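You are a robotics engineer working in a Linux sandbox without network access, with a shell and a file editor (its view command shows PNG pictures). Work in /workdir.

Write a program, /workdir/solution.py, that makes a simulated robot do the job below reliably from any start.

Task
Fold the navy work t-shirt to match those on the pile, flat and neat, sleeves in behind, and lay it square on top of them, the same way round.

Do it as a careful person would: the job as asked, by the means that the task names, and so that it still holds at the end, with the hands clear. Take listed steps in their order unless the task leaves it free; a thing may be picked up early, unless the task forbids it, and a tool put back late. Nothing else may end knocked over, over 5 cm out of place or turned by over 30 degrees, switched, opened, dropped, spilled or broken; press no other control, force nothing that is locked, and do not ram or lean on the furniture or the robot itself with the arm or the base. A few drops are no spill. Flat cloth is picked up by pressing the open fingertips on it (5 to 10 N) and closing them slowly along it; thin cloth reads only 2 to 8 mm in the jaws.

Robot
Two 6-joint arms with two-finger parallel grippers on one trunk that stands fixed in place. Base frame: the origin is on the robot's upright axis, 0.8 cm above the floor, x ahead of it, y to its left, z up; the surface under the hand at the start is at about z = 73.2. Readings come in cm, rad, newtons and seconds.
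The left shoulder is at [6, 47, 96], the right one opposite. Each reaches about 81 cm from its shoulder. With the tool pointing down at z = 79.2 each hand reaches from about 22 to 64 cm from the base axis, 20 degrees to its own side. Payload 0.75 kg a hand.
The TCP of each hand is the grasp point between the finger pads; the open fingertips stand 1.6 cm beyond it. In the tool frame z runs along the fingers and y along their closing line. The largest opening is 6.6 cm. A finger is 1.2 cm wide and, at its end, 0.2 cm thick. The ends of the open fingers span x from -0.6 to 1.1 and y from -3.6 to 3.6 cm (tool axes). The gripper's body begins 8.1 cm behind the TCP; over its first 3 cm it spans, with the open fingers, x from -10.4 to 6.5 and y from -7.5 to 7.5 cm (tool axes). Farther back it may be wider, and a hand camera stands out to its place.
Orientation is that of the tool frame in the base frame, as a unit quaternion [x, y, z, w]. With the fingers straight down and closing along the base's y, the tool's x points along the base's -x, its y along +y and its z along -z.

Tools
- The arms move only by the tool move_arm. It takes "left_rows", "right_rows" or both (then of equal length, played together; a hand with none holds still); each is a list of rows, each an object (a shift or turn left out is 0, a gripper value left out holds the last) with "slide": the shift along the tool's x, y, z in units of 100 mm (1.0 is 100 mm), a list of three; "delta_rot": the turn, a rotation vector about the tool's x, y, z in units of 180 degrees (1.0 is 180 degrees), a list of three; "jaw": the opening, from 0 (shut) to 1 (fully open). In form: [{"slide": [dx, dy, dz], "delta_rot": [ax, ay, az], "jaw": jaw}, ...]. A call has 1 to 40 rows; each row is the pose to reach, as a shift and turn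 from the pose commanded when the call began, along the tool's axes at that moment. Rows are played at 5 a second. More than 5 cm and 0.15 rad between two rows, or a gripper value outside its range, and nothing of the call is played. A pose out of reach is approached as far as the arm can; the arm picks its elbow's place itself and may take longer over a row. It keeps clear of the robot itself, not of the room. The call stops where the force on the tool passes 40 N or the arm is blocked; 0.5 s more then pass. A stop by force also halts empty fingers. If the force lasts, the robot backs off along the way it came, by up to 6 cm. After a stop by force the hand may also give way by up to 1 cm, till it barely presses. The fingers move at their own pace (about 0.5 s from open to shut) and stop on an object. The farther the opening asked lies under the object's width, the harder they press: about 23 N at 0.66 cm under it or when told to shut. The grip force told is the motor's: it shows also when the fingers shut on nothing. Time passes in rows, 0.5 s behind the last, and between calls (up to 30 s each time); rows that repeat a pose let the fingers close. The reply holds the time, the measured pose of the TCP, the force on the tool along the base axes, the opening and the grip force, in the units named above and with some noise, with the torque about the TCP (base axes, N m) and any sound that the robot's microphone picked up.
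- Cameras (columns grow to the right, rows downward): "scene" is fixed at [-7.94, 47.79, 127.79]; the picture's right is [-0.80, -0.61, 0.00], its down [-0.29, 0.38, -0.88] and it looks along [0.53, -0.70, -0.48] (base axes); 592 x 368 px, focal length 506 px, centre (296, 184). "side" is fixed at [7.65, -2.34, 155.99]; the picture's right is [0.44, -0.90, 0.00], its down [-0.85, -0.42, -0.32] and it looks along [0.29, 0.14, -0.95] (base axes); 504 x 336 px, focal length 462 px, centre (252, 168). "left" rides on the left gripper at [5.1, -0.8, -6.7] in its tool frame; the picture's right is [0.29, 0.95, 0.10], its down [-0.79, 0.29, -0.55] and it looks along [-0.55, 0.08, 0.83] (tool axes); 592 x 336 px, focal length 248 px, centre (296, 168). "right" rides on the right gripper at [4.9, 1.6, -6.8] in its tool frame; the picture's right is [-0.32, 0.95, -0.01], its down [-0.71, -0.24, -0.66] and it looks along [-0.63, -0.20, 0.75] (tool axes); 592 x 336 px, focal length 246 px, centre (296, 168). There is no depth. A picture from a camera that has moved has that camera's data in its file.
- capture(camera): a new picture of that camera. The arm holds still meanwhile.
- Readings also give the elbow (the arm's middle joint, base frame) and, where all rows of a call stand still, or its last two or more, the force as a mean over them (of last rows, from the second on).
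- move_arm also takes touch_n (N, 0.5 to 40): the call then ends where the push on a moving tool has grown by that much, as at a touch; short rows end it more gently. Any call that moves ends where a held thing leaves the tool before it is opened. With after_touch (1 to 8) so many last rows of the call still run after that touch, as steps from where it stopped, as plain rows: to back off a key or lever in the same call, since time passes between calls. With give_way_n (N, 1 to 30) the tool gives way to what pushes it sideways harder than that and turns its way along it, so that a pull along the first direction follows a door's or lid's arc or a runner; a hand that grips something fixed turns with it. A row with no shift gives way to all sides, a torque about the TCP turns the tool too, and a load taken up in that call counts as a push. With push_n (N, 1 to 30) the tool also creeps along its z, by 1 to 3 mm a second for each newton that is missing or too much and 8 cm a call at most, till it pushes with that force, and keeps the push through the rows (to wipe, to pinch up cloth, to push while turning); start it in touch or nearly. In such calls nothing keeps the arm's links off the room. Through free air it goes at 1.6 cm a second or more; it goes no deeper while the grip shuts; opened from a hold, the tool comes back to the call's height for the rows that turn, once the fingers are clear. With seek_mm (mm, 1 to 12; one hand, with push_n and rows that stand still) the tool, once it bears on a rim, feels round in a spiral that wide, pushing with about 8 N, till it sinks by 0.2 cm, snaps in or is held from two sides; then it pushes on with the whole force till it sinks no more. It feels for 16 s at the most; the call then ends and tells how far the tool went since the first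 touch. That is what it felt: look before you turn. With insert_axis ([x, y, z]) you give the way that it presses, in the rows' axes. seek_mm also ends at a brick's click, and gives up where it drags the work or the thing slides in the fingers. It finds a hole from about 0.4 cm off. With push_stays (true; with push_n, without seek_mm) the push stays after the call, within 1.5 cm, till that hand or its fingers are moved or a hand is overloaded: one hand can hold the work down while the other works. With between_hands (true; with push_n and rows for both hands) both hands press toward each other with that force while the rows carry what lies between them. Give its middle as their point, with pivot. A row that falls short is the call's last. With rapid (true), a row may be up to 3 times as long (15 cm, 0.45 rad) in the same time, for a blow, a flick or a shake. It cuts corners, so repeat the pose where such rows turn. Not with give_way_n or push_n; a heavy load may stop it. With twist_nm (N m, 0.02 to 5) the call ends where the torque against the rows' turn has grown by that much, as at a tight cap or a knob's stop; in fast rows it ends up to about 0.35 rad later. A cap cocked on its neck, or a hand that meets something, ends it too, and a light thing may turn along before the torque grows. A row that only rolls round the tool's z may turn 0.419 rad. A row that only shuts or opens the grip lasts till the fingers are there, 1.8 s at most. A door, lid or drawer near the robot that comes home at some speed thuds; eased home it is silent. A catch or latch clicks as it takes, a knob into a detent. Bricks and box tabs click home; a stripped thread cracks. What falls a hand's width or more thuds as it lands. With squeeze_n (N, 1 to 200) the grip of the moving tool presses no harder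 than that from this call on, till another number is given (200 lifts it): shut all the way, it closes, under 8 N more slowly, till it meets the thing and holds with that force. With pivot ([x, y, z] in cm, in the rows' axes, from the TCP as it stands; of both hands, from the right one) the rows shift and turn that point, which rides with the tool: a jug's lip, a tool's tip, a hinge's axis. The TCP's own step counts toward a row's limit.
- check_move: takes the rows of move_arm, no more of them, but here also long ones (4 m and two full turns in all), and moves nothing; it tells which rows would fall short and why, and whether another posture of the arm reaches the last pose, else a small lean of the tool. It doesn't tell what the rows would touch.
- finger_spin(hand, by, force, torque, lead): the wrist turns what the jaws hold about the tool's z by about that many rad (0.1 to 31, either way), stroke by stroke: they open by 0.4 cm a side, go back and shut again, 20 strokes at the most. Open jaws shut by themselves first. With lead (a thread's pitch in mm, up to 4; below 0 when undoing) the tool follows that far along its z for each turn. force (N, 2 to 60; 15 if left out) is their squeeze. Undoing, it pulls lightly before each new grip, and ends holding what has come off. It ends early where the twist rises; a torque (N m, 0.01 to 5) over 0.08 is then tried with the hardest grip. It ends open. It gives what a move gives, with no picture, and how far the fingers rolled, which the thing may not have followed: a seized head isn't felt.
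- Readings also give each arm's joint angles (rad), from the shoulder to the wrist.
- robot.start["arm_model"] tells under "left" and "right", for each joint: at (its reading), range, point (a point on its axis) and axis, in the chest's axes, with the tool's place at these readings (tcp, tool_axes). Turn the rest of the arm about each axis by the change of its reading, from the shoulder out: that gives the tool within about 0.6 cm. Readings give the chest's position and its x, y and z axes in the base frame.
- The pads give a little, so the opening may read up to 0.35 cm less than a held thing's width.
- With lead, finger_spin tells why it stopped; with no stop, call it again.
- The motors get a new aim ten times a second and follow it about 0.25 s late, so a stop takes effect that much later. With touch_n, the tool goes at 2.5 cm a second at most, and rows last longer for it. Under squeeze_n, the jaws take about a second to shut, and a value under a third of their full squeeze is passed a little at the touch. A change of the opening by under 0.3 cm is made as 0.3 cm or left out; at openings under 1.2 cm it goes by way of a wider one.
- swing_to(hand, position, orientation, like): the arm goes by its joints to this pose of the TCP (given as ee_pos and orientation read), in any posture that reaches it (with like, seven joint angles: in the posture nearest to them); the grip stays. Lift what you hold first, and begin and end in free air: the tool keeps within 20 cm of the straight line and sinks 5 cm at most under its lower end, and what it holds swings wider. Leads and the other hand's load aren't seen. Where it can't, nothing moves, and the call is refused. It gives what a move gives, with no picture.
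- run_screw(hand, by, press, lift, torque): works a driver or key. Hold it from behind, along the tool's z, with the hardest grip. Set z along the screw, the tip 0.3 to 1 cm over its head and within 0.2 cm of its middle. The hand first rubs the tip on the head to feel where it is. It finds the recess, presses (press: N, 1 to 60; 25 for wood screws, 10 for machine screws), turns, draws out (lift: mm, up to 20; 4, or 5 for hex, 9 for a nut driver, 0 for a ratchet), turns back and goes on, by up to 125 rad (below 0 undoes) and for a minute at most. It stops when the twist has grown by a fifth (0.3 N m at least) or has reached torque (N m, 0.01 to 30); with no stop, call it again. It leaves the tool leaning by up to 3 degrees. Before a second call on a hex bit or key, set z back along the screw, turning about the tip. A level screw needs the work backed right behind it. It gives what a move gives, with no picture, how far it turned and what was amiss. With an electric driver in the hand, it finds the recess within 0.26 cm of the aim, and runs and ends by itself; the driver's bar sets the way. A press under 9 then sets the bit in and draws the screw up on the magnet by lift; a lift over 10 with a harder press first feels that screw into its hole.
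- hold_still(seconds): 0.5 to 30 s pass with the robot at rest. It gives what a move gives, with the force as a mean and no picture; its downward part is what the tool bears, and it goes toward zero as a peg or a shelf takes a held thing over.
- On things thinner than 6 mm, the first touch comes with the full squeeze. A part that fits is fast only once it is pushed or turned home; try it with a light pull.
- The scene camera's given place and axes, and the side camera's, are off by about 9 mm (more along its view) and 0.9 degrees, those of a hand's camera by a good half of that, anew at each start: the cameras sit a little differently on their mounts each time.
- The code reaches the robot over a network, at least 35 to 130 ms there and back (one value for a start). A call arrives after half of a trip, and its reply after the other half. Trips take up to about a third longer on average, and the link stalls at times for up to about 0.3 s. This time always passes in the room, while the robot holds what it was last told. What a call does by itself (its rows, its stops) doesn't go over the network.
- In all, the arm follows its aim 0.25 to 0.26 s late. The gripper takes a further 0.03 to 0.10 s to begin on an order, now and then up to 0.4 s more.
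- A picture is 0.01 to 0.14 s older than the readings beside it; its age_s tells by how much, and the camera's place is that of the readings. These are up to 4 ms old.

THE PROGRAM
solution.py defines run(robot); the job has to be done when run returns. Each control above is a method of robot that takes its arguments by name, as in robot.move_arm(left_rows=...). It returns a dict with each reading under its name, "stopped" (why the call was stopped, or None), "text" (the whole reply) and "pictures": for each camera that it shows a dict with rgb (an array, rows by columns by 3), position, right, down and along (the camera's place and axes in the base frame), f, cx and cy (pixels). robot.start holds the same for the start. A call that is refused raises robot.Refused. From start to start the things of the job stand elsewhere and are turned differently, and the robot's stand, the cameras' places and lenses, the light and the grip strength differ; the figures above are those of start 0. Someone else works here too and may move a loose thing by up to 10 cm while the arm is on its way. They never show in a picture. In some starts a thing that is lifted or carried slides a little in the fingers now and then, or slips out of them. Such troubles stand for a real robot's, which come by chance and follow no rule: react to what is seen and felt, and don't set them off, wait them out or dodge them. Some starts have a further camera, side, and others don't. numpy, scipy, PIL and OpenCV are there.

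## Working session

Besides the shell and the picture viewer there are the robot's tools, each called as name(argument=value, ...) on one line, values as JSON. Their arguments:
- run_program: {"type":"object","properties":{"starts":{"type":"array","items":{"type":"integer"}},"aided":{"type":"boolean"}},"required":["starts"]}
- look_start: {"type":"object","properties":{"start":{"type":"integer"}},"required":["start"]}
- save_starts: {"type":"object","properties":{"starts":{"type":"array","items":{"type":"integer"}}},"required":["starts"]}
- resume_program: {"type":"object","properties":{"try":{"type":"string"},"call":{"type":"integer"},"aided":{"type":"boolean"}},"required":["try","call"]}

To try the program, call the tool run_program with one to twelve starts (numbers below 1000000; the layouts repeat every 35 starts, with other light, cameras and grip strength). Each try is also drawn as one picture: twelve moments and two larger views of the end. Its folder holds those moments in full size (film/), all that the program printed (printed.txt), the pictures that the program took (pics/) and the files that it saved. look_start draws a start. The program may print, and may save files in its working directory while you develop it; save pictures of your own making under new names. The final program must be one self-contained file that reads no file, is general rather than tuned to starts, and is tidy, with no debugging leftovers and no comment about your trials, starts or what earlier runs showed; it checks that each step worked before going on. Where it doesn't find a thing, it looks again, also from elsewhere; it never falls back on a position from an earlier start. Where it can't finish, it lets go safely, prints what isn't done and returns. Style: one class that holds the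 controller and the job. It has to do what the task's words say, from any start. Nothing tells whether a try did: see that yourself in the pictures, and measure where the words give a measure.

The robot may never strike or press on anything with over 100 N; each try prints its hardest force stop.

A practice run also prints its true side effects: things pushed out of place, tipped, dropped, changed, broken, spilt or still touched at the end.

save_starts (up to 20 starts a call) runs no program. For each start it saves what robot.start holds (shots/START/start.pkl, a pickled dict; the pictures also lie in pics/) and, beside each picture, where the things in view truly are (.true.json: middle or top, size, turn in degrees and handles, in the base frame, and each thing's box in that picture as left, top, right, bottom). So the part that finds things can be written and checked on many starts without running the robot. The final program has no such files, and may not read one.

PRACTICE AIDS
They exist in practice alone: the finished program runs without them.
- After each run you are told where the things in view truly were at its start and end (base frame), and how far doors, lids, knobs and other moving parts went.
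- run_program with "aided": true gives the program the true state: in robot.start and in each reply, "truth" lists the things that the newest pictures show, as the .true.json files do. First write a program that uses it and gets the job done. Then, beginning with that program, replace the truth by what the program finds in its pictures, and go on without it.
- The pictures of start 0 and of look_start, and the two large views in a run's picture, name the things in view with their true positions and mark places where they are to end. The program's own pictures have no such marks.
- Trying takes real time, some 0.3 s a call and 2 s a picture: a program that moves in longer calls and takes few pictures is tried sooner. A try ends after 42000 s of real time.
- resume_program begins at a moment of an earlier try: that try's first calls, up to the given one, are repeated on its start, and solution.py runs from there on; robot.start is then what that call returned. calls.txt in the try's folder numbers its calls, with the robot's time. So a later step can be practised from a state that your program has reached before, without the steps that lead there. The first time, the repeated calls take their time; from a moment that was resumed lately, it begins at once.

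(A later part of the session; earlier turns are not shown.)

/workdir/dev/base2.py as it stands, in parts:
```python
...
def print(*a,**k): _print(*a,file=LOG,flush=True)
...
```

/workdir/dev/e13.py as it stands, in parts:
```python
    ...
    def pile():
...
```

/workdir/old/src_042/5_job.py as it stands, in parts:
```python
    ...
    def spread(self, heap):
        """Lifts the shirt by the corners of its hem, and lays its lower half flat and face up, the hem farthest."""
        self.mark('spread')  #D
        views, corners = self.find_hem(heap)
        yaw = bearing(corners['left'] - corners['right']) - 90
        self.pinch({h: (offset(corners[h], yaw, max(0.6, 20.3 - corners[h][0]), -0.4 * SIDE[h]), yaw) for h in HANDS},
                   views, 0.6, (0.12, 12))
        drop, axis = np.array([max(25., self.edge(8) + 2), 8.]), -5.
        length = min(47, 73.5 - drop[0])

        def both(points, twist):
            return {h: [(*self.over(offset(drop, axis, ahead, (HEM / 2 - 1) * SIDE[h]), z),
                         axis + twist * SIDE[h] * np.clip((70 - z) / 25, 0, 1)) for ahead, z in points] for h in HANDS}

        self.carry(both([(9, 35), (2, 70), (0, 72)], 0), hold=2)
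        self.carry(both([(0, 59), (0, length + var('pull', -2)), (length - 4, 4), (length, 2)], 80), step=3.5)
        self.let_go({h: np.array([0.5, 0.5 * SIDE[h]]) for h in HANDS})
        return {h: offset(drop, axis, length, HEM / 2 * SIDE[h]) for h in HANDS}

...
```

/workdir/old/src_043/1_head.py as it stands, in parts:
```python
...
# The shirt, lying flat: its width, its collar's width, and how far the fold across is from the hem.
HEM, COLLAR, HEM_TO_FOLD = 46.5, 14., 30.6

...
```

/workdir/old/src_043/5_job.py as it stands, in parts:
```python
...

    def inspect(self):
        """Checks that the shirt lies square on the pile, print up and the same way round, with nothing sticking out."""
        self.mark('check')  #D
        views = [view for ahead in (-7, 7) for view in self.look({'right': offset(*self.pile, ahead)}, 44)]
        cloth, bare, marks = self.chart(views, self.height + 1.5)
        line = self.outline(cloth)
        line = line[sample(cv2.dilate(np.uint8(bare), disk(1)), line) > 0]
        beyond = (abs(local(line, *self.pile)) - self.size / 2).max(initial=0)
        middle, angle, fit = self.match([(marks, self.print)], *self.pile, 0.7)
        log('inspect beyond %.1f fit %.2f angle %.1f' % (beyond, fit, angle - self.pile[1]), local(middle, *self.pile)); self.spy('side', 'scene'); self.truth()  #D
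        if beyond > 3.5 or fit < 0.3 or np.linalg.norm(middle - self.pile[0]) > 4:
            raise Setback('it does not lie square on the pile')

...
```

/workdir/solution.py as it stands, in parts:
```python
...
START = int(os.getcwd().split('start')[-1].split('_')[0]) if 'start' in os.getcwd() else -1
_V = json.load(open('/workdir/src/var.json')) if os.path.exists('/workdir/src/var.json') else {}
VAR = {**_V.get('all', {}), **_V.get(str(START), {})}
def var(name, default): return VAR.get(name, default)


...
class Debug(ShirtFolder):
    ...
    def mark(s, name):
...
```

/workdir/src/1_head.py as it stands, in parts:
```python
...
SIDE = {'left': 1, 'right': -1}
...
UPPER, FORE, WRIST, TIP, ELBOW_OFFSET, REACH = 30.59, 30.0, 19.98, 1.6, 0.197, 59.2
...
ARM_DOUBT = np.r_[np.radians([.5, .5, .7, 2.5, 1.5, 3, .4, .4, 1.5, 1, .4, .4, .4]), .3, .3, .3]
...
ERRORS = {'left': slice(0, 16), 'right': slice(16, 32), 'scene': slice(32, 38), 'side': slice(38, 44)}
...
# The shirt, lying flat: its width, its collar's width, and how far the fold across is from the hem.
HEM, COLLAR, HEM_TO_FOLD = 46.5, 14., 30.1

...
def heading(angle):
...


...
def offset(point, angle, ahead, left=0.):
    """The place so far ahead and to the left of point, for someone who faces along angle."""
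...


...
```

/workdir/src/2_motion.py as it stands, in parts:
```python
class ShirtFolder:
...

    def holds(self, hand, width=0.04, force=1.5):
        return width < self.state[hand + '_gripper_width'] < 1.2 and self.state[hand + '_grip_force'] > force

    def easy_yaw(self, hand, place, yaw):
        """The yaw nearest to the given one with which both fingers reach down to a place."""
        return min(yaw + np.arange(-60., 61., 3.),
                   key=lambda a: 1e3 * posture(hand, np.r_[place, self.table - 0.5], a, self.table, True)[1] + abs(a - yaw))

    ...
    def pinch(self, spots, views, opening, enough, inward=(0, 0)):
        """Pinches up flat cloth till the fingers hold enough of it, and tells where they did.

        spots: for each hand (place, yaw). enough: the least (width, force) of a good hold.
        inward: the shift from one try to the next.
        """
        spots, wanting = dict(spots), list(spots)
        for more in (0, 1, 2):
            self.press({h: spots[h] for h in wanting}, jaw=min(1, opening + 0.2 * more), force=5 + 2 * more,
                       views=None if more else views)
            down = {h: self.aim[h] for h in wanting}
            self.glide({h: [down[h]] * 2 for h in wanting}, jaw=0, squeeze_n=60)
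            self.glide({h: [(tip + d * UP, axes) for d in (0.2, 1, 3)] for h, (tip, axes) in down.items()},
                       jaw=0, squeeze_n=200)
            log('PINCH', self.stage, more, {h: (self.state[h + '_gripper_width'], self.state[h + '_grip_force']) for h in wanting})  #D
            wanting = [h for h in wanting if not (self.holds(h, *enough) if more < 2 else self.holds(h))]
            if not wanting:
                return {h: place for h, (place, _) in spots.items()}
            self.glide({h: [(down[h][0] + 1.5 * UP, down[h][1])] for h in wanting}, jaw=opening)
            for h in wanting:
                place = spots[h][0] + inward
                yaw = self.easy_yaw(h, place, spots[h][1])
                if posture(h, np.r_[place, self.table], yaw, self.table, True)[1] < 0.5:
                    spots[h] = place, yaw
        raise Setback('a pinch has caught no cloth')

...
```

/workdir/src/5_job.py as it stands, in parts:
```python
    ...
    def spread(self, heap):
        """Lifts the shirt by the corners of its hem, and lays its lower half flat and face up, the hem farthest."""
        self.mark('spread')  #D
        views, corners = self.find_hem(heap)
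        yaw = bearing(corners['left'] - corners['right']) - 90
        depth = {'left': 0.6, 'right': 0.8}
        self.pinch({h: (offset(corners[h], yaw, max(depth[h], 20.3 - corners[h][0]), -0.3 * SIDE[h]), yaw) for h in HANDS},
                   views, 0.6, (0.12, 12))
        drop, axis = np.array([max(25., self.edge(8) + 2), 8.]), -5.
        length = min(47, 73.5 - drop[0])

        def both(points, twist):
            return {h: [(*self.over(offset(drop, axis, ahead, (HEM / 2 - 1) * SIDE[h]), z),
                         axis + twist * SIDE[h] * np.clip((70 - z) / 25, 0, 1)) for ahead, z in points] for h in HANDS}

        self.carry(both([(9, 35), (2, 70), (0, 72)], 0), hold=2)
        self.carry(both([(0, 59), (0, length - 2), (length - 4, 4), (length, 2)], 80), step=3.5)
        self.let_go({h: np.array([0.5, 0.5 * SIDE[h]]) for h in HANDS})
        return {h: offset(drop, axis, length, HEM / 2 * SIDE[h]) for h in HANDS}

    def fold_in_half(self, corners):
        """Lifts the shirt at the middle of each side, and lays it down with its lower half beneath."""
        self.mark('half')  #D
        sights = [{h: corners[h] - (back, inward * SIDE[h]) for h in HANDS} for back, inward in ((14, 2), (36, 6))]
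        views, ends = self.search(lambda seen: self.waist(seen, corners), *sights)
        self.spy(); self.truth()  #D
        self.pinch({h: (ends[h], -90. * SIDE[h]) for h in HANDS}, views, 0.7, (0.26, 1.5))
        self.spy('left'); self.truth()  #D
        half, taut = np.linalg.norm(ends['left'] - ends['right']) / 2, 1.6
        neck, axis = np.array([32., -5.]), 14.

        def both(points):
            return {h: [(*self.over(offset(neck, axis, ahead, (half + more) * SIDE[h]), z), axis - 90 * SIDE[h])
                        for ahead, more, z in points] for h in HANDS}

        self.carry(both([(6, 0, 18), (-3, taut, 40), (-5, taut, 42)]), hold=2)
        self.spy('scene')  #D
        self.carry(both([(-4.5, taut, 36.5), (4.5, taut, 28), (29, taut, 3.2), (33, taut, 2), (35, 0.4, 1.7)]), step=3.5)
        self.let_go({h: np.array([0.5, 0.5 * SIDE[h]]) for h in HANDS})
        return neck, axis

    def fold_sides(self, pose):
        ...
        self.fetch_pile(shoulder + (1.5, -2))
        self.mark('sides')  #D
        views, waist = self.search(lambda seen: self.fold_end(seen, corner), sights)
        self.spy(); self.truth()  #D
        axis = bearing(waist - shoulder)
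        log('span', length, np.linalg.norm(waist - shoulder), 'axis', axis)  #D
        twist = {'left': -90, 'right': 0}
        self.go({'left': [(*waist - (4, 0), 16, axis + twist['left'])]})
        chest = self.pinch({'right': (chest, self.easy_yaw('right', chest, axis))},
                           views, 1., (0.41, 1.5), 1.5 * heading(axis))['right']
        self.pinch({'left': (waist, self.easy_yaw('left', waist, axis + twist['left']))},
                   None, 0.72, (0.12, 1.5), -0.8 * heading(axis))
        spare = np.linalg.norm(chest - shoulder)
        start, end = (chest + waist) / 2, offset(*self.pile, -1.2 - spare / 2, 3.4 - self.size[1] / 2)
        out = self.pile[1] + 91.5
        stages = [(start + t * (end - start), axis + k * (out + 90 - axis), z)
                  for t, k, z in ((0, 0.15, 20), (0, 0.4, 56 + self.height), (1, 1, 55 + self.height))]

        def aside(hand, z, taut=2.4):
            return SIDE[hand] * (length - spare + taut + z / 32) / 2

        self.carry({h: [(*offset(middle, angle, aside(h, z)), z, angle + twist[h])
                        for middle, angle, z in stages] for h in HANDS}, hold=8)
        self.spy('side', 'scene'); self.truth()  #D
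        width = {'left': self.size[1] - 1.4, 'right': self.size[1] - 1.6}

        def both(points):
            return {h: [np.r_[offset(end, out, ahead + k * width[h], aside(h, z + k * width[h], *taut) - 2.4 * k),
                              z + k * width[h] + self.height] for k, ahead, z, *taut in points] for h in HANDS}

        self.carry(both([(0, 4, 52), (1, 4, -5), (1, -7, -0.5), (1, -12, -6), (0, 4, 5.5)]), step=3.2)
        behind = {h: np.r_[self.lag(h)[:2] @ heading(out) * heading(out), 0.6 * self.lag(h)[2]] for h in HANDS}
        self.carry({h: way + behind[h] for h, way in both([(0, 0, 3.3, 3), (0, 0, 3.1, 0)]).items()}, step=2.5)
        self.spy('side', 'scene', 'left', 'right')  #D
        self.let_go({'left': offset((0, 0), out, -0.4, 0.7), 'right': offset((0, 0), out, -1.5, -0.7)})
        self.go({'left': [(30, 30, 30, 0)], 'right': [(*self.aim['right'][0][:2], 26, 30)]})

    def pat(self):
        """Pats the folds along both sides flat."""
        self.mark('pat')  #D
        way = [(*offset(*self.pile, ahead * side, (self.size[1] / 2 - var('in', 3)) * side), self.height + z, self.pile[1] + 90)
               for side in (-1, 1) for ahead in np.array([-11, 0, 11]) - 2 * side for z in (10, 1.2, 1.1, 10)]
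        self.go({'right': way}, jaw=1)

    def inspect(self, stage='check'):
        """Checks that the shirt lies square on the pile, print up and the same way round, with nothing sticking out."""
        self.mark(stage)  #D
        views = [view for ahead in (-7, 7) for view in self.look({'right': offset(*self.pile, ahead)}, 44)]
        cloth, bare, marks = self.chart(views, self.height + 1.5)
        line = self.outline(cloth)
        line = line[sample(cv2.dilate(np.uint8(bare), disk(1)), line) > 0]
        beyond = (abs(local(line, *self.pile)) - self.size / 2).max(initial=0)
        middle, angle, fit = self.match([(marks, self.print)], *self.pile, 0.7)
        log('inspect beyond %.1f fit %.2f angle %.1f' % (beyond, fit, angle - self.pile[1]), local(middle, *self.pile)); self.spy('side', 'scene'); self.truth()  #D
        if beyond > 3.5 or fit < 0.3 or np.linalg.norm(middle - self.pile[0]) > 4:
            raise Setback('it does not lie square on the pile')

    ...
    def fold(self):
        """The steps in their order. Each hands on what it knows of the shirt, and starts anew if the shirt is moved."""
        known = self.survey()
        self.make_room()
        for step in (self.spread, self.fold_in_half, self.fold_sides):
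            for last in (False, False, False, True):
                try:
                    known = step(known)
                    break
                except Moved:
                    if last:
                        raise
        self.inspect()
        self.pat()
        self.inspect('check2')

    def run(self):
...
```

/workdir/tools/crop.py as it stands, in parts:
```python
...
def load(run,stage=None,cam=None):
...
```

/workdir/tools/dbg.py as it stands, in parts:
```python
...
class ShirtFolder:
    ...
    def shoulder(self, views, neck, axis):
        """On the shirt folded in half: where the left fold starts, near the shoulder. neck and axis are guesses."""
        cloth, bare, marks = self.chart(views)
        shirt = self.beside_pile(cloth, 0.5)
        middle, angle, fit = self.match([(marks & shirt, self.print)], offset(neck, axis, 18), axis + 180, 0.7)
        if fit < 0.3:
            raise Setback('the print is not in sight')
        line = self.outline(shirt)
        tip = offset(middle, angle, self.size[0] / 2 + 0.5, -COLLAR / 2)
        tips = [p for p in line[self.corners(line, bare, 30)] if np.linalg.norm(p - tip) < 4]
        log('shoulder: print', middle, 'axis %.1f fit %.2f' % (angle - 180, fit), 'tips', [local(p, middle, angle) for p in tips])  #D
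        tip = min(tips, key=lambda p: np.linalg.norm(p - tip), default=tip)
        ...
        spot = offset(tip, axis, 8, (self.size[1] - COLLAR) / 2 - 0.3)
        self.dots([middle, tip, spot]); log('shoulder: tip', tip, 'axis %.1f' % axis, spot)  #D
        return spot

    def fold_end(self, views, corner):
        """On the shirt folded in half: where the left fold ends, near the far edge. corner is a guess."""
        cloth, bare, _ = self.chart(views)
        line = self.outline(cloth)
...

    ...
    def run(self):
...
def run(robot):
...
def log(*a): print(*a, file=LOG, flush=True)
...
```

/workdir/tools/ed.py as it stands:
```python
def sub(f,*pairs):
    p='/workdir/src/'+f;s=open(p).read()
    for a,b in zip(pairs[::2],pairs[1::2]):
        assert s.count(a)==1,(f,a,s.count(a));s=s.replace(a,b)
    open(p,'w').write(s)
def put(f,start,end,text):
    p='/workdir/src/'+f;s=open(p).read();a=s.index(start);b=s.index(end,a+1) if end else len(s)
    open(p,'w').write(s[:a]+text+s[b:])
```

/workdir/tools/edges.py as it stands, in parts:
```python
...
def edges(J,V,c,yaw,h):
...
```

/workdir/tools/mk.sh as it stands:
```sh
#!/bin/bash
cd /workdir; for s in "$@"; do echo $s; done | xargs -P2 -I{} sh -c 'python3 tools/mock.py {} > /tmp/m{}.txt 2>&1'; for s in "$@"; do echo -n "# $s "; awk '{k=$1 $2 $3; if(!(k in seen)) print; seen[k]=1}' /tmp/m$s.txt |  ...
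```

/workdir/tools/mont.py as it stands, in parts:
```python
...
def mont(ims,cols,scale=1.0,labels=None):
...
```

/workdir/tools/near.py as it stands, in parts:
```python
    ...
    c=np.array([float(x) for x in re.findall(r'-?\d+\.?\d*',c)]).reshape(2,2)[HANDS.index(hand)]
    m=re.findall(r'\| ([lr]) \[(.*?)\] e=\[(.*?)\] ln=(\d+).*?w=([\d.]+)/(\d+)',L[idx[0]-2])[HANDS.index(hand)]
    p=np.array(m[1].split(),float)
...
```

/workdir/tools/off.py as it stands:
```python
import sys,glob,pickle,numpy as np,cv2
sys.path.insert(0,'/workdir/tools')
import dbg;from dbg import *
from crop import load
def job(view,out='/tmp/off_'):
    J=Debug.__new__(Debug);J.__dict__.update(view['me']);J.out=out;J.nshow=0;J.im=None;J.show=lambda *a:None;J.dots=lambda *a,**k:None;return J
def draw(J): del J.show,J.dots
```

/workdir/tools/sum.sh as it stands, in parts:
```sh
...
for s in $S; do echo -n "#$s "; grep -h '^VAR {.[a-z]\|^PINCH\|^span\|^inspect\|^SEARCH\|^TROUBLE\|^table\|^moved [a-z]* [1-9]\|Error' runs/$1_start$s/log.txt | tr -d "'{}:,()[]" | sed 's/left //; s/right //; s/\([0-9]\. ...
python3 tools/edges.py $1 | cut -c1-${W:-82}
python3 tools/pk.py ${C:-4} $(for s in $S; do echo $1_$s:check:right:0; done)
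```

View /workdir/view/a.png

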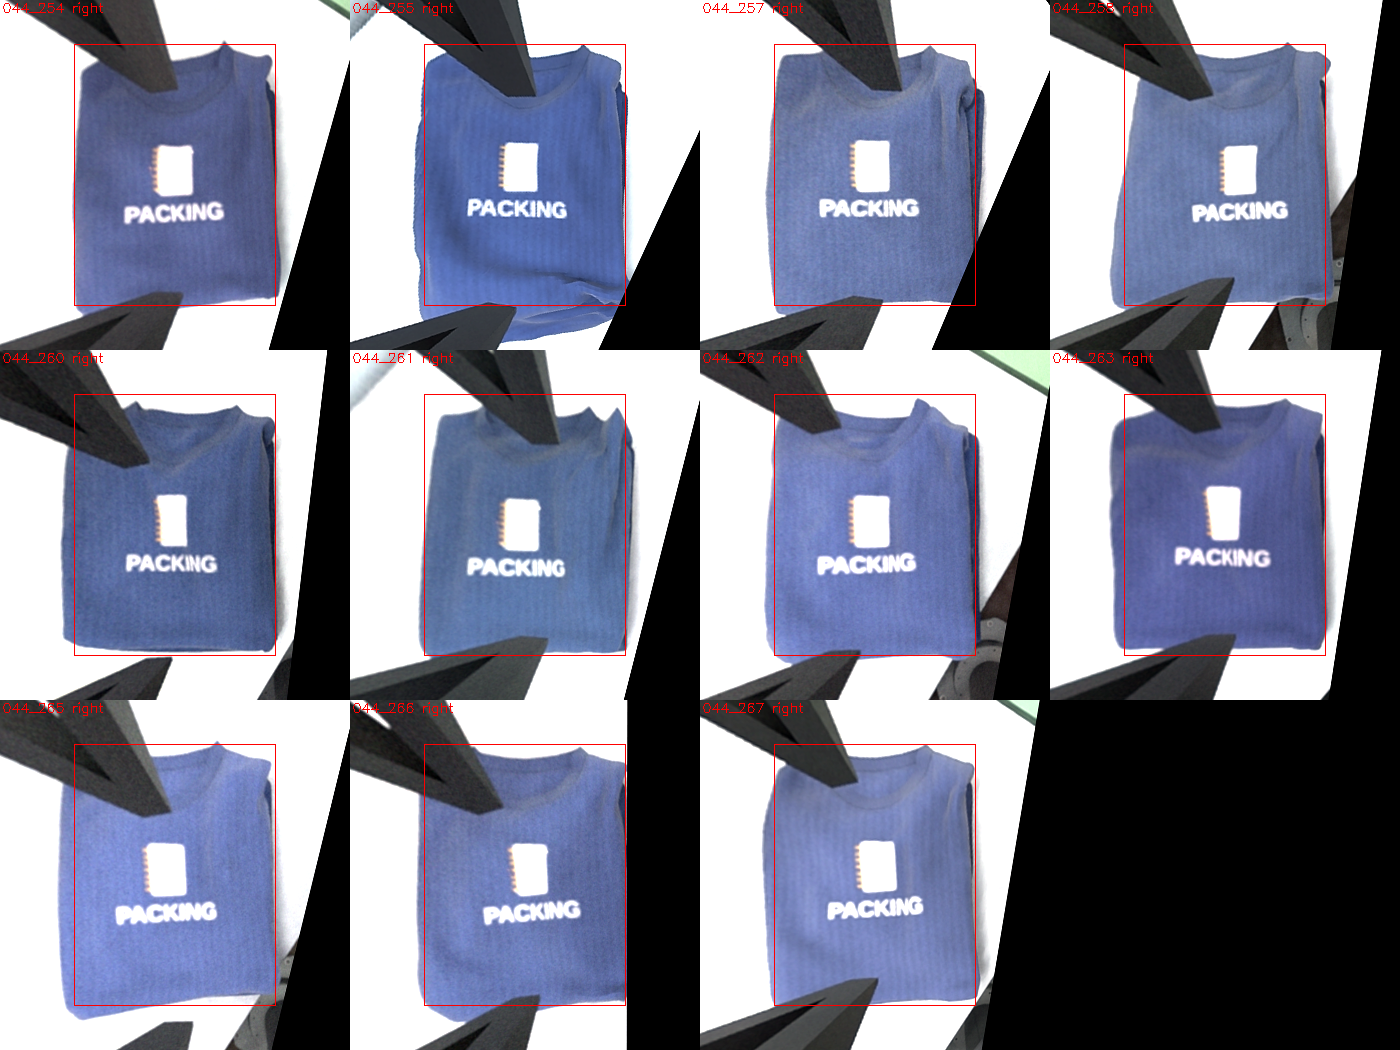

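```bash
cd /workdir && cat > tools/reg.py <<'EOF'
import sys,re,glob,subprocess,os,json,numpy as np
np.set_printoptions(precision=2,suppress=True,linewidth=200)
num=lambda s:np.array([float(x) for x in re.findall(r'-?\d+\.?\d*(?:e-?\d+)?',s)])
hd=lambda a:np.array([np.cos(np.radians(a)),np.sin(np.radians(a))])
def hands(l): return {h:(num(p),num(e),float(ln),float(w),float(f)) for h,p,e,ln,w,f in re.findall(r'\| ([lr]) \[(.*?)\] e=\[(.*?)\] ln=(\d+).*?w=([\d.]+)/(\d+)',l)}
D=[]
for r in sys.argv[1:]:
    c=f'/tmp/edges{r}.txt'
    if not os.path.exists(c): open(c,'w').write(subprocess.run(['python3','tools/edges.py',r],capture_output=True,text=True).stdout)
    for l in open(c):
        t=l.split()
        if not t[0].isdigit(): continue
        e=np.array(t[1:17],float); T=open(f'runs/{r}_start{t[0]}/log.txt').read(); L=T.split('\n')
        if e[6]<-23: continue
        f={}
        sp=num([l for l in L if l.startswith('span')][-1]); f['len']=sp[0]; ax=f['axis']=sp[2]; f['dlen']=sp[1]-sp[0]
        s=[l for l in L if l.startswith('shoulder: print')][-1]; n=num(s); pm=n[:2]; f['ax-print']=ax-n[2]; f['notip']=float(len(n)<5)
        n=num([l for l in L if l.startswith('shoulder: tip')][-1]); f['ax-tip']=ax-n[2]; sh=n[3:5]
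        fe=[num(l) for l in L if l.startswith('fold end')]; wa=fe[-1][2:]
        f['moved']=(fe[-1][2:]-fe[0][2:])@hd(ax+90); f['printoff']=(sh-pm)@hd(ax+90)
        f['ax-fold']=ax+90-np.degrees(np.arctan2(*(fe[-1][:2]-wa)[::-1]))
        I=[i for i,l in enumerate(L) if l.startswith('PINCH sides')]
        R=[hands(L[i-2])['r'] for i in I if 'right' in L[i]][-1]; Lf=hands(L[I[-1]-2])['l']
        f['latR']=(R[0][:2]-sh)@hd(ax+90); f['latL']=(Lf[0][:2]-wa)@hd(ax+90); f['alongL']=(Lf[0][:2]-wa)@hd(ax); f['leanR']=R[2]; f['leanL']=Lf[2]
        f['span']=np.linalg.norm(R[0][:2]-Lf[0][:2])
        H=hands(L[I[-1]+1]); f['wR']=H['r'][3]; f['wL']=H['l'][3]; f['dz']=H['l'][1][2]-H['r'][1][2]; f['taut']=np.linalg.norm(H['l'][0]-H['r'][0])-f['span']
        f['zR']=R[0][2]; f['zL']=Lf[0][2]
        p=num([l for l in L[:I[0]] if l.startswith('pile [')][-1]); f['px'],f['py'],f['pa']=p[:3]
        f['height']=num([l for l in L if l.startswith('table')][0])[1]
        f['size']=num([l for l in L if l.startswith('pile (')][-1].replace('float64',''))[4]
        for st in('spread','half'):
            i=[i for i,l in enumerate(L) if l.startswith('PINCH '+st)][-1]; H=[hands(l) for l in L[i:i+5] if l[0]=='['][0]; f[st+'L']=H['l'][3]; f[st+'R']=H['r'][3]
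        y=dict(angle=e[12]-e[15],botL=e[6]-e[13]+e[15]*.16,botR=e[7]-e[13]-e[15]*.16,tips=np.nanmean(e[8:10])-e[13],leftC=e[0]-e[14]-e[15]*.17,leftM=e[1]-e[14],leftF=e[2]-e[14]+e[15]*.19,right=np.nanmean(e[3:6])-e[14],printy=e[11]-e[14])
        D.append((r,t[0],f,y))
K=list(D[0][2]);X=np.array([[d[2][k] for k in K] for d in D]);run=np.array([d[0] for d in D])
def dem(A):
    A=A.copy()
    for r in set(run): A[run==r]-=np.nanmean(A[run==r],0)
    return np.nan_to_num(A)
Xd=dem(X); print(len(D),' '.join(f'{k} {m:.2f}±{s:.2f}' for k,m,s in zip(K,X.mean(0),Xd.std(0))))
for k in D[0][3]:
    y0=np.array([d[3][k] for d in D]);y=dem(y0);sel=[];o=f'{k} '+' '.join('%.1f'%np.nanmean(y0[run==r]) for r in sorted(set(run)))+f' sd {y.std():.2f}:'
    for _ in range(4):
        res=lambda s:(y-Xd[:,s]@np.linalg.lstsq(Xd[:,s],y,rcond=None)[0]).std()
        j=min(range(len(K)),key=lambda j:res(sel+[j]));sel.append(j);o+=f' {K[j]}->{res(sel):.2f}'
    print(o,np.linalg.lstsq(Xd[:,sel],y,rcond=None)[0])
EOF
python3 tools/reg.py 040 041 042 043 044; python3 tools/reg.py 042 043 044 | tail -n 9
```

```text
angle -1.7 -2.8 -0.9 sd 2.48: px->2.33 ax-print->2.23 moved->1.95 zR->1.86 [ 0.41 -0.54  1.43  4.32]
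botL -17.3 -17.4 -18.9 sd 1.13: size->1.01 wR->0.94 spreadL->0.88 wL->0.85 [ 3.43  6.01 13.56 -7.3 ]
botR -17.1 -17.5 -17.6 sd 0.36: len->0.33 ax-fold->0.32 px->0.30 dz->0.29 [-0.17 -0.04 -0.07 -0.33]
tips 18.4 18.2 18.5 sd 0.51: px->0.40 leanR->0.37 printoff->0.35 wL->0.34 [-0.17  0.06  0.23 -2.76]
leftC 14.7 14.4 14.6 sd 0.77: alongL->0.67 spreadL->0.61 taut->0.59 wL->0.55 [-2.62 11.74 -0.5  -7.96]
leftM 15.3 15.1 15.5 sd 0.72: alongL->0.65 spreadL->0.61 taut->0.56 ax-tip->0.49 [-1.98 11.45 -0.75  0.1 ]
leftF 15.4 14.8 15.8 sd 0.82: axis->0.70 taut->0.60 moved->0.57 pa->0.55 [ 0.3  -0.85 -0.26 -0.05]
right -14.4 -14.1 -14.2 sd 0.33: spreadL->0.30 wR->0.27 zL->0.26 len->0.25 [ 3.71  2.26 -0.27 -0.06]
printy 0.0 0.8 0.4 sd 0.80: printoff->0.72 moved->0.51 ax-fold->0.45 px->0.39 [ 1.39 -0.52 -0.1   0.12]Traceback (most recent call last):
  File "/workdir/tools/reg.py", line 26, in <module>
    H=hands(L[I[-1]+1]); f['wR']=H['r'][3]; f['wL']=H['l'][3]; f['dz']=H['l'][1][2]-H['r'][1][2]; f['taut']=np.linalg.norm(H['l'][0]-H['r'][0])-f['span']
                                 ~^^^^^
KeyError: 'r'
```

```bash
cd /workdir && sed -i "s/H=hands(L\[I\[-1\]+1\]);/H=[hands(l) for l in L[I[-1]:I[-1]+30] if l[0]=='['][0];/" tools/reg.py && python3 tools/reg.py 040 041 042 043 044
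```

```text
54 len 27.75±1.18 axis 18.20±3.21 dlen 0.47±0.23 ax-print 4.02±3.75 notip 0.04±0.18 ax-tip 5.65±3.34 moved 3.76±1.49 printoff 14.62±0.60 ax-fold -6.20±2.86 latR 0.04±0.33 latL -0.72±0.25 alongL -0.10±0.14 leanR 34.13±3.35 leanL 20.39±6.75 span 25.57±0.59 wR 0.57±0.07 wL 0.33±0.05 dz -1.17±0.40 taut 1.46±0.50 zR 0.82±0.19 zL 0.49±0.41 px 46.68±1.76 py -21.93±1.13 pa -51.26±3.60 height 3.57±0.10 size 27.71±0.15 spreadL 0.21±0.02 spreadR 0.19±0.04 halfL 0.37±0.05 halfR 0.37±0.06
angle -0.3 -2.4 -1.7 -2.8 -0.9 sd 3.28: notip->3.00 leanR->2.77 latL->2.59 wL->2.35 [ 4.35  0.38  4.97 20.98]
botL -18.5 -18.9 -17.3 -17.4 -18.9 sd 1.22: px->1.08 wL->1.01 len->0.97 latL->0.94 [-0.28 -9.9  -0.37 -1.13]
botR -17.4 -18.3 -17.1 -17.5 -17.6 sd 0.55: len->0.48 leanR->0.44 zL->0.41 alongL->0.38 [-0.23  0.07 -0.42 -1.09]
tips 18.1 18.1 18.4 18.2 18.5 sd 0.82: wL->0.63 size->0.57 latL->0.54 px->0.51 [-10.54   1.57  -0.71  -0.09]
leftC 14.9 14.0 14.7 14.4 14.6 sd 0.75: alongL->0.68 latL->0.64 printoff->0.61 wL->0.58 [-1.57 -1.08  0.32 -3.22]
leftM 15.7 14.6 15.3 15.1 15.5 sd 0.72: moved->0.65 wL->0.63 taut->0.60 printoff->0.58 [ 0.13 -5.43 -0.5   0.36]
leftF 14.9 15.0 15.4 14.8 15.8 sd 0.85: moved->0.75 pa->0.72 wR->0.69 axis->0.68 [ 0.08 -0.06  2.66  0.11]
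right -14.2 -14.3 -14.4 -14.1 -14.2 sd 0.31: spreadL->0.30 notip->0.29 wR->0.27 size->0.26 [ 4.43 -0.59  1.2  -0.46]
printy 1.9 0.3 0.0 0.8 0.4 sd 0.75: printoff->0.69 moved->0.56 zL->0.50 spreadR->0.45 [ 1.12 -0.34  0.63 -5.7 ]
```

```bash
cd /workdir && cat > tools/jaw.py <<'EOF'
import sys;sys.path.insert(0,'/workdir/tools')
from off import *
from mont import mont
ims=[];lab=[]
for s in sys.argv[1:]:
    r,st,hand,i=s.split(':');v=load(r.replace('_','_start'),st,[hand])[int(i)]
    A=v['levers'][:,ERRORS[hand]]/ARM_DOUBT;axes=A[:3,10:13];H=A[:3,3:6].T; C=A[3:,3:6].T
    d=np.linalg.lstsq(np.vstack([np.cross(np.eye(3),h) for h in H]),C.ravel(),rcond=None)[0]
    q=np.array([v['right'],v['down'],v['along']])@((WRIST+TIP)*axes[:,2]-d);p=q[:2]/q[2]*v['f']+[v['cx'],v['cy']]
    im=np.float32(v['rgb'][...,::-1]);im=np.uint8(255*np.clip(1.6*im/np.percentile(im,97),0,1)**0.7);z=2.2;N=300
    ims.append(cv2.warpAffine(im,np.array([[z,0,N/2-z*p[0]],[0,z,N/2-z*p[1]]]),(N,N),flags=cv2.INTER_CUBIC));lab.append(r+' '+st)
cv2.imwrite('/workdir/view/a.png',mont(ims,5,1,lab))
EOF
python3 tools/jaw.py 043_244:half:left:-1 043_248:half:left:-1 043_252:half:left:-1 044_254:half:left:-1 043_243:sides:left:-1 043_246:half:left:-1 043_249:half:left:-1 043_236:half:left:-1 043_247:sides:left:-1 043_244:sides:left:-1
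```

```text
(no output)
```

View /workdir/view/a.png

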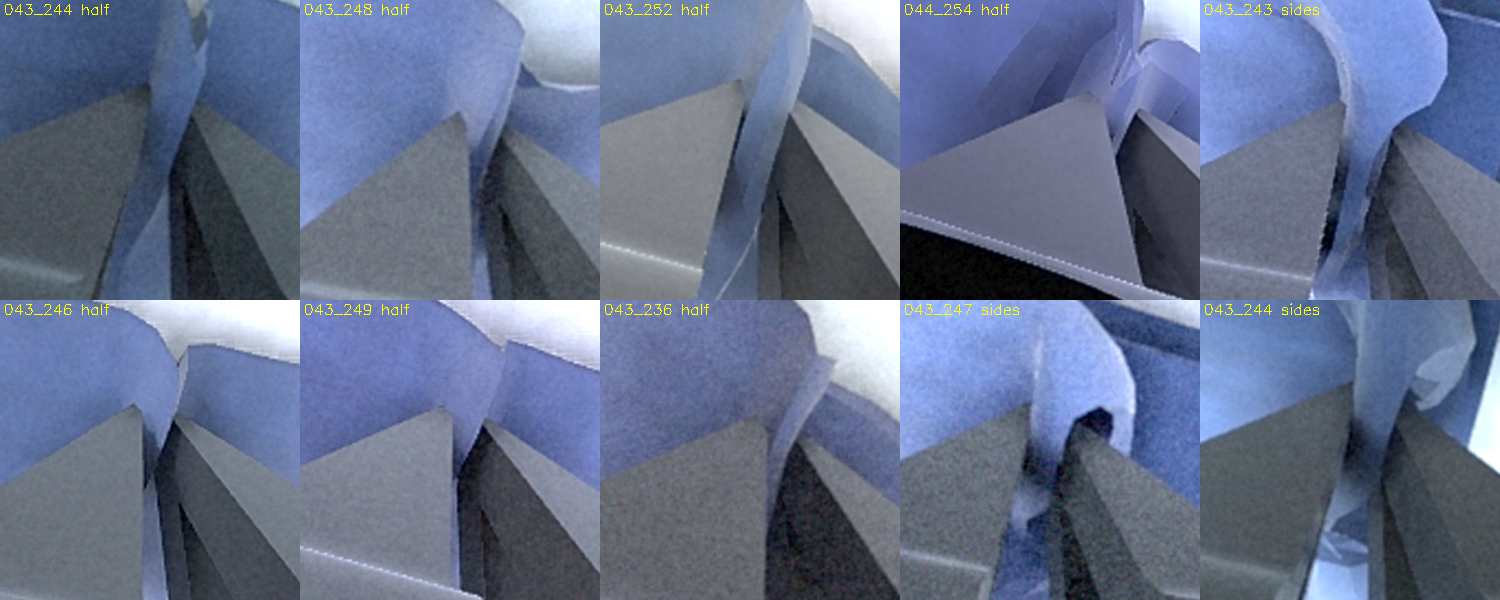

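```bash
cd /workdir && grep -h -A2 "self.pinch({'left': (waist" runs/041_start210/solution.py runs/040_start84/solution.py; grep -h "spot = offset(fold" runs/041_start210/solution.py; python3 - <<'EOF'
import sys,json; sys.path.insert(0,'tools')
from ed import *
sub('1_head.py','46.5, 14., 30.1','46.5, 14., 30.6')
put('2_motion.py',"    def holds(","    def easy_yaw",'''    def grip(self, hand):
        return self.state[hand + '_gripper_width'], self.state[hand + '_grip_force']

    def holds(self, hand, least=0.04):
        width, force = self.grip(hand)
        return least < width < 1.2 and force > 1.5

''')
sub('2_motion.py',"enough: the least (width, force) of a good hold.","enough: tells from width and force whether a hold is good.",
"if not (self.holds(h, *enough) if more < 2 else self.holds(h))]","if not (self.holds(h) and (more == 2 or enough(*self.grip(h))))]")
sub('5_job.py',"""        depth = {'left': 0.6, 'right': 0.8}
""","","max(depth[h], 20.3","max(0.6, 20.3","-0.3 * SIDE[h]), yaw)","-0.35 * SIDE[h]), yaw)",
"(0.12, 12))","lambda width, force: width > 0.12 and force > 12)","(0.26, 1.5))","lambda width, force: width > 0.26)")
put('5_job.py',"        chest = self.pinch({'right'","        stages = [",'''        chest = self.pinch({'right': (chest, self.easy_yaw('right', chest, axis))},
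                           views, 1., lambda width, force: width + force / 130 > 0.65, 1.5 * heading(axis))['right']
        self.pinch({'left': (waist, self.easy_yaw('left', waist, axis + twist['left']))},
                   None, var('open', 0.72), lambda width, force: width > 0.12)
        spare = np.linalg.norm(chest - shoulder)
        gathered = 2.5 * (self.grip('left')[1] < 14)
        start = offset((chest + waist) / 2, axis, -gathered / 2)
        end = offset(*self.pile, (gathered - spare) / 2 - 1.2, 3.2 - self.size[1] / 2)
        out = self.pile[1] + 91
''')
sub('5_job.py',"(length - spare + taut","(length - spare - gathered + taut","[(0, 4, 52), (1, 4, -5), (1, -7, -0.5), (1, -12, -6), (0, 4, 5.5)]","[(0, 2.6, 52), (1, 2.6, -5), (1, -7.5, -0.5), (1, -12.5, -6), (0, 4, 5.5)]",
"var('in', 3)","3.5","def inspect(self, stage='check'):","def inspect(self):","self.mark(stage)","self.mark('check')","        self.inspect()\n        self.pat()\n        self.inspect('check2')\n","        self.pat()\n        self.inspect()\n")
S=[268,269,270,271,272,273,274,275,277,278,253,255]
json.dump({str(s):{'open':(0.68,0.8)[i%2]} for i,s in enumerate(S)},open('src/var.json','w'))
EOF
tools/build.sh; python3 tools/st.py 268 269 270 271 272 273 274 275 277 278; W=200 tools/mk.sh 3
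```

```text
        self.pinch({'left': (waist, self.easy_yaw('left', waist, axis + twist['left']))},
                   None, var('open', 0.6), (0.12, 1.5), -0.8 * heading(axis))
        spare = np.linalg.norm(chest - shoulder)
--
        self.pinch({'left': (waist, self.easy_yaw('left', waist, axis + twist['left']))},
                   None, var('open', 0.6), (0.12, 1.5), -0.8 * heading(axis))
        spare = np.linalg.norm(chest - shoulder)
        spot = offset(fold[k], bearing(fold[k + 25] - fold[k - 25]) + 90, -0.8)
268 23 ([46.6, -46.5], -18.0) [[29.7, -19.9], [31.4, 9.7]]
269 24 ([1.0, -66.8], -53.0) [[19.7, -25.6], [45.1, -10.4]]
270 25 ([48.1, -34.4], 9.0) [[30.7, -6.5], [25.1, 22.6]]
271 26 ([41.8, -41.3], 1.0) [[27.3, -13.3], [21.4, 15.8]]
272 27 None [[34.8, -10.5], [33.6, 19.2]]
273 28 ([52.9, -52.0], 20.0) [[33.5, -26.8], [31.8, 2.8]]
274 29 ([46.9, -39.2], 7.0) [[30.6, -10.2], [25.5, 19.1]]
275 30 ([46.8, -39.6], -12.0) [[33.7, -12.7], [30.8, 16.9]]
277 32 None [[26.6, -19.3], [25.7, 10.3]]
278 33 ([48.7, -32.6], 11.0) [[24.2, 4.7], [25.4, 34.3]]
# 3 draw 48 -38 5 47 -42;cost 84;stroke 47 -42 5 44 -32 -16 46 -56 95 38 -44 73;cost 49;stroke 44 -32 -16 46 -22 -54 35 -44 73 32 -25 35;stroke 46 -22 -54 51 -28 -24 29 -12 -54 31 -28 -24;stroke 51 -28 -2
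done t= 198.5
```

```bash
cd /workdir && sed -i 's/"269"/"279"/' src/var.json; cat src/var.json | cut -c1-200
```

```text
{"268": {"open": 0.68}, "279": {"open": 0.8}, "270": {"open": 0.68}, "271": {"open": 0.8}, "272": {"open": 0.68}, "273": {"open": 0.8}, "274": {"open": 0.68}, "275": {"open": 0.8}, "277": {"open": 0.6
```

run_program(starts=[268,279,270,271,272,273,274,275,277,278,253,255], aided=true)

```text
start 268: the program ran to its end; ended at 253 s after 160 calls; force stops 0; side effects: none; picture: runs/045_start268/film.png
truly, at the start (base frame, cm): navy work t-shirt middle [44.5, -7.0, 75.8], its own corners (two of the hem, then the upper outer ends) [[29.7, -19.9, 74.2], [31.4, 9.7, 74.5], [54.3, 15.2, 74.5], [44.5, -26.0, 76.5]], the middle of its top edge [58.1, -5.0, 74.9], 32% lying open; folded work t-shirt middle [46.6, -46.5, 77.0], turned -108.0 degrees; folded work t-shirt middle [46.7, -47.2, 75.0], turned -111.0 degrees
truly, at the end (base frame, cm): navy work t-shirt middle [43.3, -47.0, 79.2], its own corners (two of the hem, then the upper outer ends) [[55.4, -46.1, 78.4], [53.3, -52.4, 78.5], [51.6, -47.6, 78.9], [48.8, -51.4, 78.1]], the middle of its top edge [61.3, -53.3, 78.1], 30% lying open; folded work t-shirt middle [44.9, -47.1, 77.0], turned -110.0 degrees; folded work t-shirt middle [45.9, -47.9, 75.0], turned -112.0 degrees

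start 279: the program ran to its end; ended at 226 s after 152 calls; force stops 0; side effects: none; picture: runs/045_start279/film.png
truly, at the start (base frame, cm): navy work t-shirt middle [43.3, 19.7, 75.3], its own corners (two of the hem, then the upper outer ends) [[28.3, 7.0, 73.8], [30.5, 36.6, 74.0], [53.5, 41.7, 74.0], [43.0, 0.7, 76.0]], the middle of its top edge [56.9, 21.5, 74.4], 31% lying open; folded work t-shirt middle [54.8, -33.8, 76.5], turned -89.0 degrees; folded work t-shirt middle [55.4, -34.7, 74.5], turned -92.0 degrees
truly, at the end (base frame, cm): navy work t-shirt middle [53.0, -34.7, 78.7], its own corners (two of the hem, then the upper outer ends) [[61.7, -32.6, 78.8], [65.7, -38.9, 77.9], [60.6, -32.0, 79.7], [61.4, -36.0, 78.2]], the middle of its top edge [71.7, -32.9, 77.7], 30% lying open; folded work t-shirt middle [55.0, -34.2, 76.5], turned -87.0 degrees; folded work t-shirt middle [55.6, -35.0, 74.5], turned -89.0 degrees

start 270: the program ran to its end; ended at 270 s after 170 calls; force stops 0; side effects: none; picture: runs/045_start270/film.png
truly, at the start (base frame, cm): navy work t-shirt middle [41.9, 9.7, 74.8], its own corners (two of the hem, then the upper outer ends) [[30.7, -6.5, 73.2], [25.1, 22.6, 73.5], [46.0, 33.6, 73.5], [46.5, -8.8, 75.5]], the middle of its top edge [54.6, 14.9, 73.9], 31% lying open; folded work t-shirt middle [48.1, -34.4, 76.0], turned -81.0 degrees; folded work t-shirt middle [48.5, -34.9, 73.9], turned -83.0 degrees
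truly, at the end (base frame, cm): navy work t-shirt middle [47.4, -35.9, 78.1], its own corners (two of the hem, then the upper outer ends) [[58.9, -30.7, 77.1], [62.1, -39.2, 77.1], [54.6, -32.5, 78.0], [54.2, -35.5, 77.1]], the middle of its top edge [65.4, -32.8, 77.1], 30% lying open; folded work t-shirt middle [48.8, -36.0, 76.0], turned -83.0 degrees; folded work t-shirt middle [49.0, -36.7, 73.9], turned -84.0 degrees

start 271: the program ran to its end; ended at 255 s after 163 calls; force stops 0; side effects: none; picture: runs/045_start271/film.png
truly, at the start (base frame, cm): navy work t-shirt middle [38.3, 3.0, 75.5], its own corners (two of the hem, then the upper outer ends) [[27.3, -13.3, 74.0], [21.4, 15.8, 74.2], [42.1, 27.0, 74.2], [43.2, -15.4, 76.2]], the middle of its top edge [50.9, 8.4, 74.6], 32% lying open; folded work t-shirt middle [41.8, -41.3, 76.7], turned -89.0 degrees; folded work t-shirt middle [42.4, -42.1, 74.7], turned -92.0 degrees
truly, at the end (base frame, cm): navy work t-shirt middle [37.9, -39.3, 78.9], its own corners (two of the hem, then the upper outer ends) [[46.9, -37.8, 77.9], [51.7, -42.8, 78.8], [47.3, -34.5, 79.4], [44.3, -39.0, 77.8]], the middle of its top edge [56.6, -38.9, 77.9], 30% lying open; folded work t-shirt middle [40.2, -39.7, 76.7], turned -88.0 degrees; folded work t-shirt middle [40.7, -40.1, 74.7], turned -90.0 degrees

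start 272: the program ran to its end; ended at 234 s after 158 calls; force stops 0; side effects: none; picture: runs/045_start272/film.png
truly, at the start (base frame, cm): navy work t-shirt middle [48.2, 3.9, 76.4], its own corners (two of the hem, then the upper outer ends) [[34.8, -10.5, 74.8], [33.6, 19.2, 75.1], [55.8, 26.9, 75.1], [50.1, -15.1, 77.1]], the middle of its top edge [61.5, 7.2, 75.5], 32% lying open
truly, at the end (base frame, cm): navy work t-shirt middle [56.6, -42.9, 79.8], its own corners (two of the hem, then the upper outer ends) [[65.8, -43.6, 79.3], [68.9, -49.9, 78.8], [65.3, -40.7, 80.7], [63.0, -45.7, 78.7]], the middle of its top edge [75.7, -46.4, 78.7], 31% lying open; folded work t-shirt middle [58.2, -43.4, 77.6], turned -99.0 degrees; folded work t-shirt middle [59.4, -45.0, 75.6], turned -101.0 degrees

start 273: the program ran to its end; ended at 227 s after 155 calls; force stops 0; side effects: none; picture: runs/045_start273/film.png
truly, at the start (base frame, cm): navy work t-shirt middle [46.7, -12.2, 76.4], its own corners (two of the hem, then the upper outer ends) [[33.5, -26.8, 74.8], [31.8, 2.8, 75.1], [53.9, 11.0, 75.1], [48.9, -31.2, 77.1]], the middle of its top edge [59.9, -8.7, 75.5], 31% lying open; folded work t-shirt middle [52.9, -52.0, 77.6], turned -70.0 degrees; folded work t-shirt middle [53.2, -53.1, 75.5], turned -73.0 degrees
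truly, at the end (base frame, cm): navy work t-shirt middle [49.8, -54.3, 79.7], its own corners (two of the hem, then the upper outer ends) [[60.6, -45.7, 79.7], [61.1, -54.7, 78.9], [56.4, -49.6, 79.3], [58.0, -54.4, 78.6]], the middle of its top edge [67.9, -51.3, 78.7], 30% lying open; folded work t-shirt middle [49.7, -54.9, 77.6], turned -72.0 degrees; folded work t-shirt middle [50.5, -56.1, 75.5], turned -72.0 degrees

start 274: the program ran to its end; ended at 268 s after 177 calls; force stops 0; side effects: none; picture: runs/045_start274/film.png
truly, at the start (base frame, cm): navy work t-shirt middle [42.0, 5.8, 76.6], its own corners (two of the hem, then the upper outer ends) [[30.6, -10.2, 75.1], [25.5, 19.1, 75.3], [46.6, 29.7, 75.4], [46.4, -12.7, 77.3]], the middle of its top edge [54.8, 10.8, 75.7], 32% lying open; folded work t-shirt middle [46.9, -39.2, 77.8], turned -83.0 degrees; folded work t-shirt middle [47.3, -39.6, 75.8], turned -85.0 degrees
truly, at the end (base frame, cm): navy work t-shirt middle [44.6, -39.3, 80.0], its own corners (two of the hem, then the upper outer ends) [[55.5, -37.2, 79.0], [59.4, -44.5, 79.4], [50.7, -33.3, 81.3], [52.2, -39.7, 78.9]], the middle of its top edge [63.1, -36.5, 78.5], 28% lying open; folded work t-shirt middle [44.2, -38.8, 77.8], turned -81.0 degrees; folded work t-shirt middle [45.4, -39.1, 75.8], turned -83.0 degrees

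start 275: the program ran to its end; ended at 235 s after 158 calls; force stops 0; side effects: none; picture: runs/045_start275/film.png
truly, at the start (base frame, cm): navy work t-shirt middle [46.3, 2.4, 76.4], its own corners (two of the hem, then the upper outer ends) [[33.7, -12.7, 74.8], [30.8, 16.9, 75.1], [52.6, 25.9, 75.1], [49.2, -16.4, 77.1]], the middle of its top edge [59.4, 6.5, 75.5], 32% lying open; folded work t-shirt middle [46.8, -39.6, 77.6], turned -102.0 degrees; folded work t-shirt middle [47.0, -40.8, 75.6], turned -105.0 degrees
truly, at the end (base frame, cm): navy work t-shirt middle [44.4, -41.5, 79.7], its own corners (two of the hem, then the upper outer ends) [[55.9, -39.6, 78.8], [57.8, -49.1, 78.7], [54.0, -40.3, 80.1], [50.1, -43.1, 78.7]], the middle of its top edge [62.3, -47.3, 78.7], 30% lying open; folded work t-shirt middle [45.9, -41.4, 77.6], turned -104.0 degrees; folded work t-shirt middle [46.9, -42.8, 75.6], turned -106.0 degrees

start 277: the program ran to its end; ended at 241 s after 163 calls; force stops 0; side effects: none; picture: runs/045_start277/film.png
truly, at the start (base frame, cm): navy work t-shirt middle [40.2, -5.1, 76.3], its own corners (two of the hem, then the upper outer ends) [[26.6, -19.3, 74.8], [25.7, 10.3, 75.0], [48.1, 17.8, 75.0], [41.9, -24.1, 77.0]], the middle of its top edge [53.5, -2.0, 75.4], 32% lying open
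truly, at the end (base frame, cm): navy work t-shirt middle [56.5, -50.8, 79.8], its own corners (two of the hem, then the upper outer ends) [[66.6, -43.7, 78.9], [70.4, -51.9, 78.7], [63.5, -47.2, 80.4], [64.9, -49.9, 79.5]], the middle of its top edge [72.9, -45.0, 78.7], 29% lying open; folded work t-shirt middle [58.1, -49.7, 77.5], turned -74.0 degrees; folded work t-shirt middle [58.2, -50.2, 75.5], turned -76.0 degrees

start 278: the program ran to its end; ended at 247 s after 165 calls; force stops 0; side effects: none; picture: runs/045_start278/film.png
truly, at the start (base frame, cm): navy work t-shirt middle [38.7, 17.9, 75.4], its own corners (two of the hem, then the upper outer ends) [[24.2, 4.7, 73.9], [25.4, 34.3, 74.2], [48.2, 40.2, 74.2], [39.0, -1.2, 76.1]], the middle of its top edge [52.3, 20.0, 74.6], 32% lying open; folded work t-shirt middle [48.7, -32.6, 76.7], turned -79.0 degrees; folded work t-shirt middle [49.2, -32.4, 74.6], turned -82.0 degrees
truly, at the end (base frame, cm): navy work t-shirt middle [46.3, -33.7, 78.8], its own corners (two of the hem, then the upper outer ends) [[54.3, -30.8, 77.9], [61.8, -36.7, 77.8], [54.4, -28.1, 79.1], [52.9, -34.1, 78.8]], the middle of its top edge [64.1, -29.0, 77.8], 30% lying open; folded work t-shirt middle [47.9, -32.9, 76.7], turned -76.0 degrees; folded work t-shirt middle [48.4, -33.6, 74.6], turned -77.0 degrees

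start 253: the program ran to its end; ended at 257 s after 161 calls; force stops 0; side effects: none; picture: runs/045_start253/film.png
truly, at the start (base frame, cm): navy work t-shirt middle [42.5, -7.3, 74.7], its own corners (two of the hem, then the upper outer ends) [[26.3, -18.4, 73.2], [31.5, 10.8, 73.4], [54.9, 13.5, 73.4], [40.2, -26.3, 75.4]], the middle of its top edge [56.2, -7.0, 73.8], 32% lying open; folded work t-shirt middle [51.4, -47.4, 75.9], turned -81.0 degrees; folded work t-shirt middle [51.7, -47.9, 73.9], turned -84.0 degrees
truly, at the end (base frame, cm): navy work t-shirt middle [49.8, -49.0, 78.1], its own corners (two of the hem, then the upper outer ends) [[60.8, -45.2, 77.1], [65.2, -52.2, 77.1], [56.3, -46.5, 78.8], [57.2, -51.1, 77.2]], the middle of its top edge [66.8, -44.9, 77.1], 29% lying open; folded work t-shirt middle [51.4, -49.1, 75.9], turned -83.0 degrees; folded work t-shirt middle [52.6, -49.1, 73.9], turned -85.0 degrees

start 255: the program ran to its end; ended at 249 s after 161 calls; force stops 0; side effects: none; picture: runs/045_start255/film.png
truly, at the start (base frame, cm): navy work t-shirt middle [38.0, 1.0, 75.2], its own corners (two of the hem, then the upper outer ends) [[20.6, -8.1, 73.6], [29.1, 20.3, 73.9], [52.7, 20.4, 73.9], [33.6, -17.5, 75.9]], the middle of its top edge [51.6, -0.2, 74.3], 31% lying open; folded work t-shirt middle [43.2, -44.3, 76.4], turned -94.0 degrees; folded work t-shirt middle [43.7, -45.5, 74.3], turned -96.0 degrees
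truly, at the end (base frame, cm): navy work t-shirt middle [40.8, -44.3, 78.6], its own corners (two of the hem, then the upper outer ends) [[51.3, -43.7, 77.5], [53.9, -49.5, 77.5], [49.3, -42.8, 79.6], [49.8, -44.0, 77.5]], the middle of its top edge [59.0, -44.5, 77.5], 28% lying open; folded work t-shirt middle [41.7, -42.9, 76.4], turned -93.0 degrees; folded work t-shirt middle [42.2, -43.8, 74.3], turned -95.0 degrees
```

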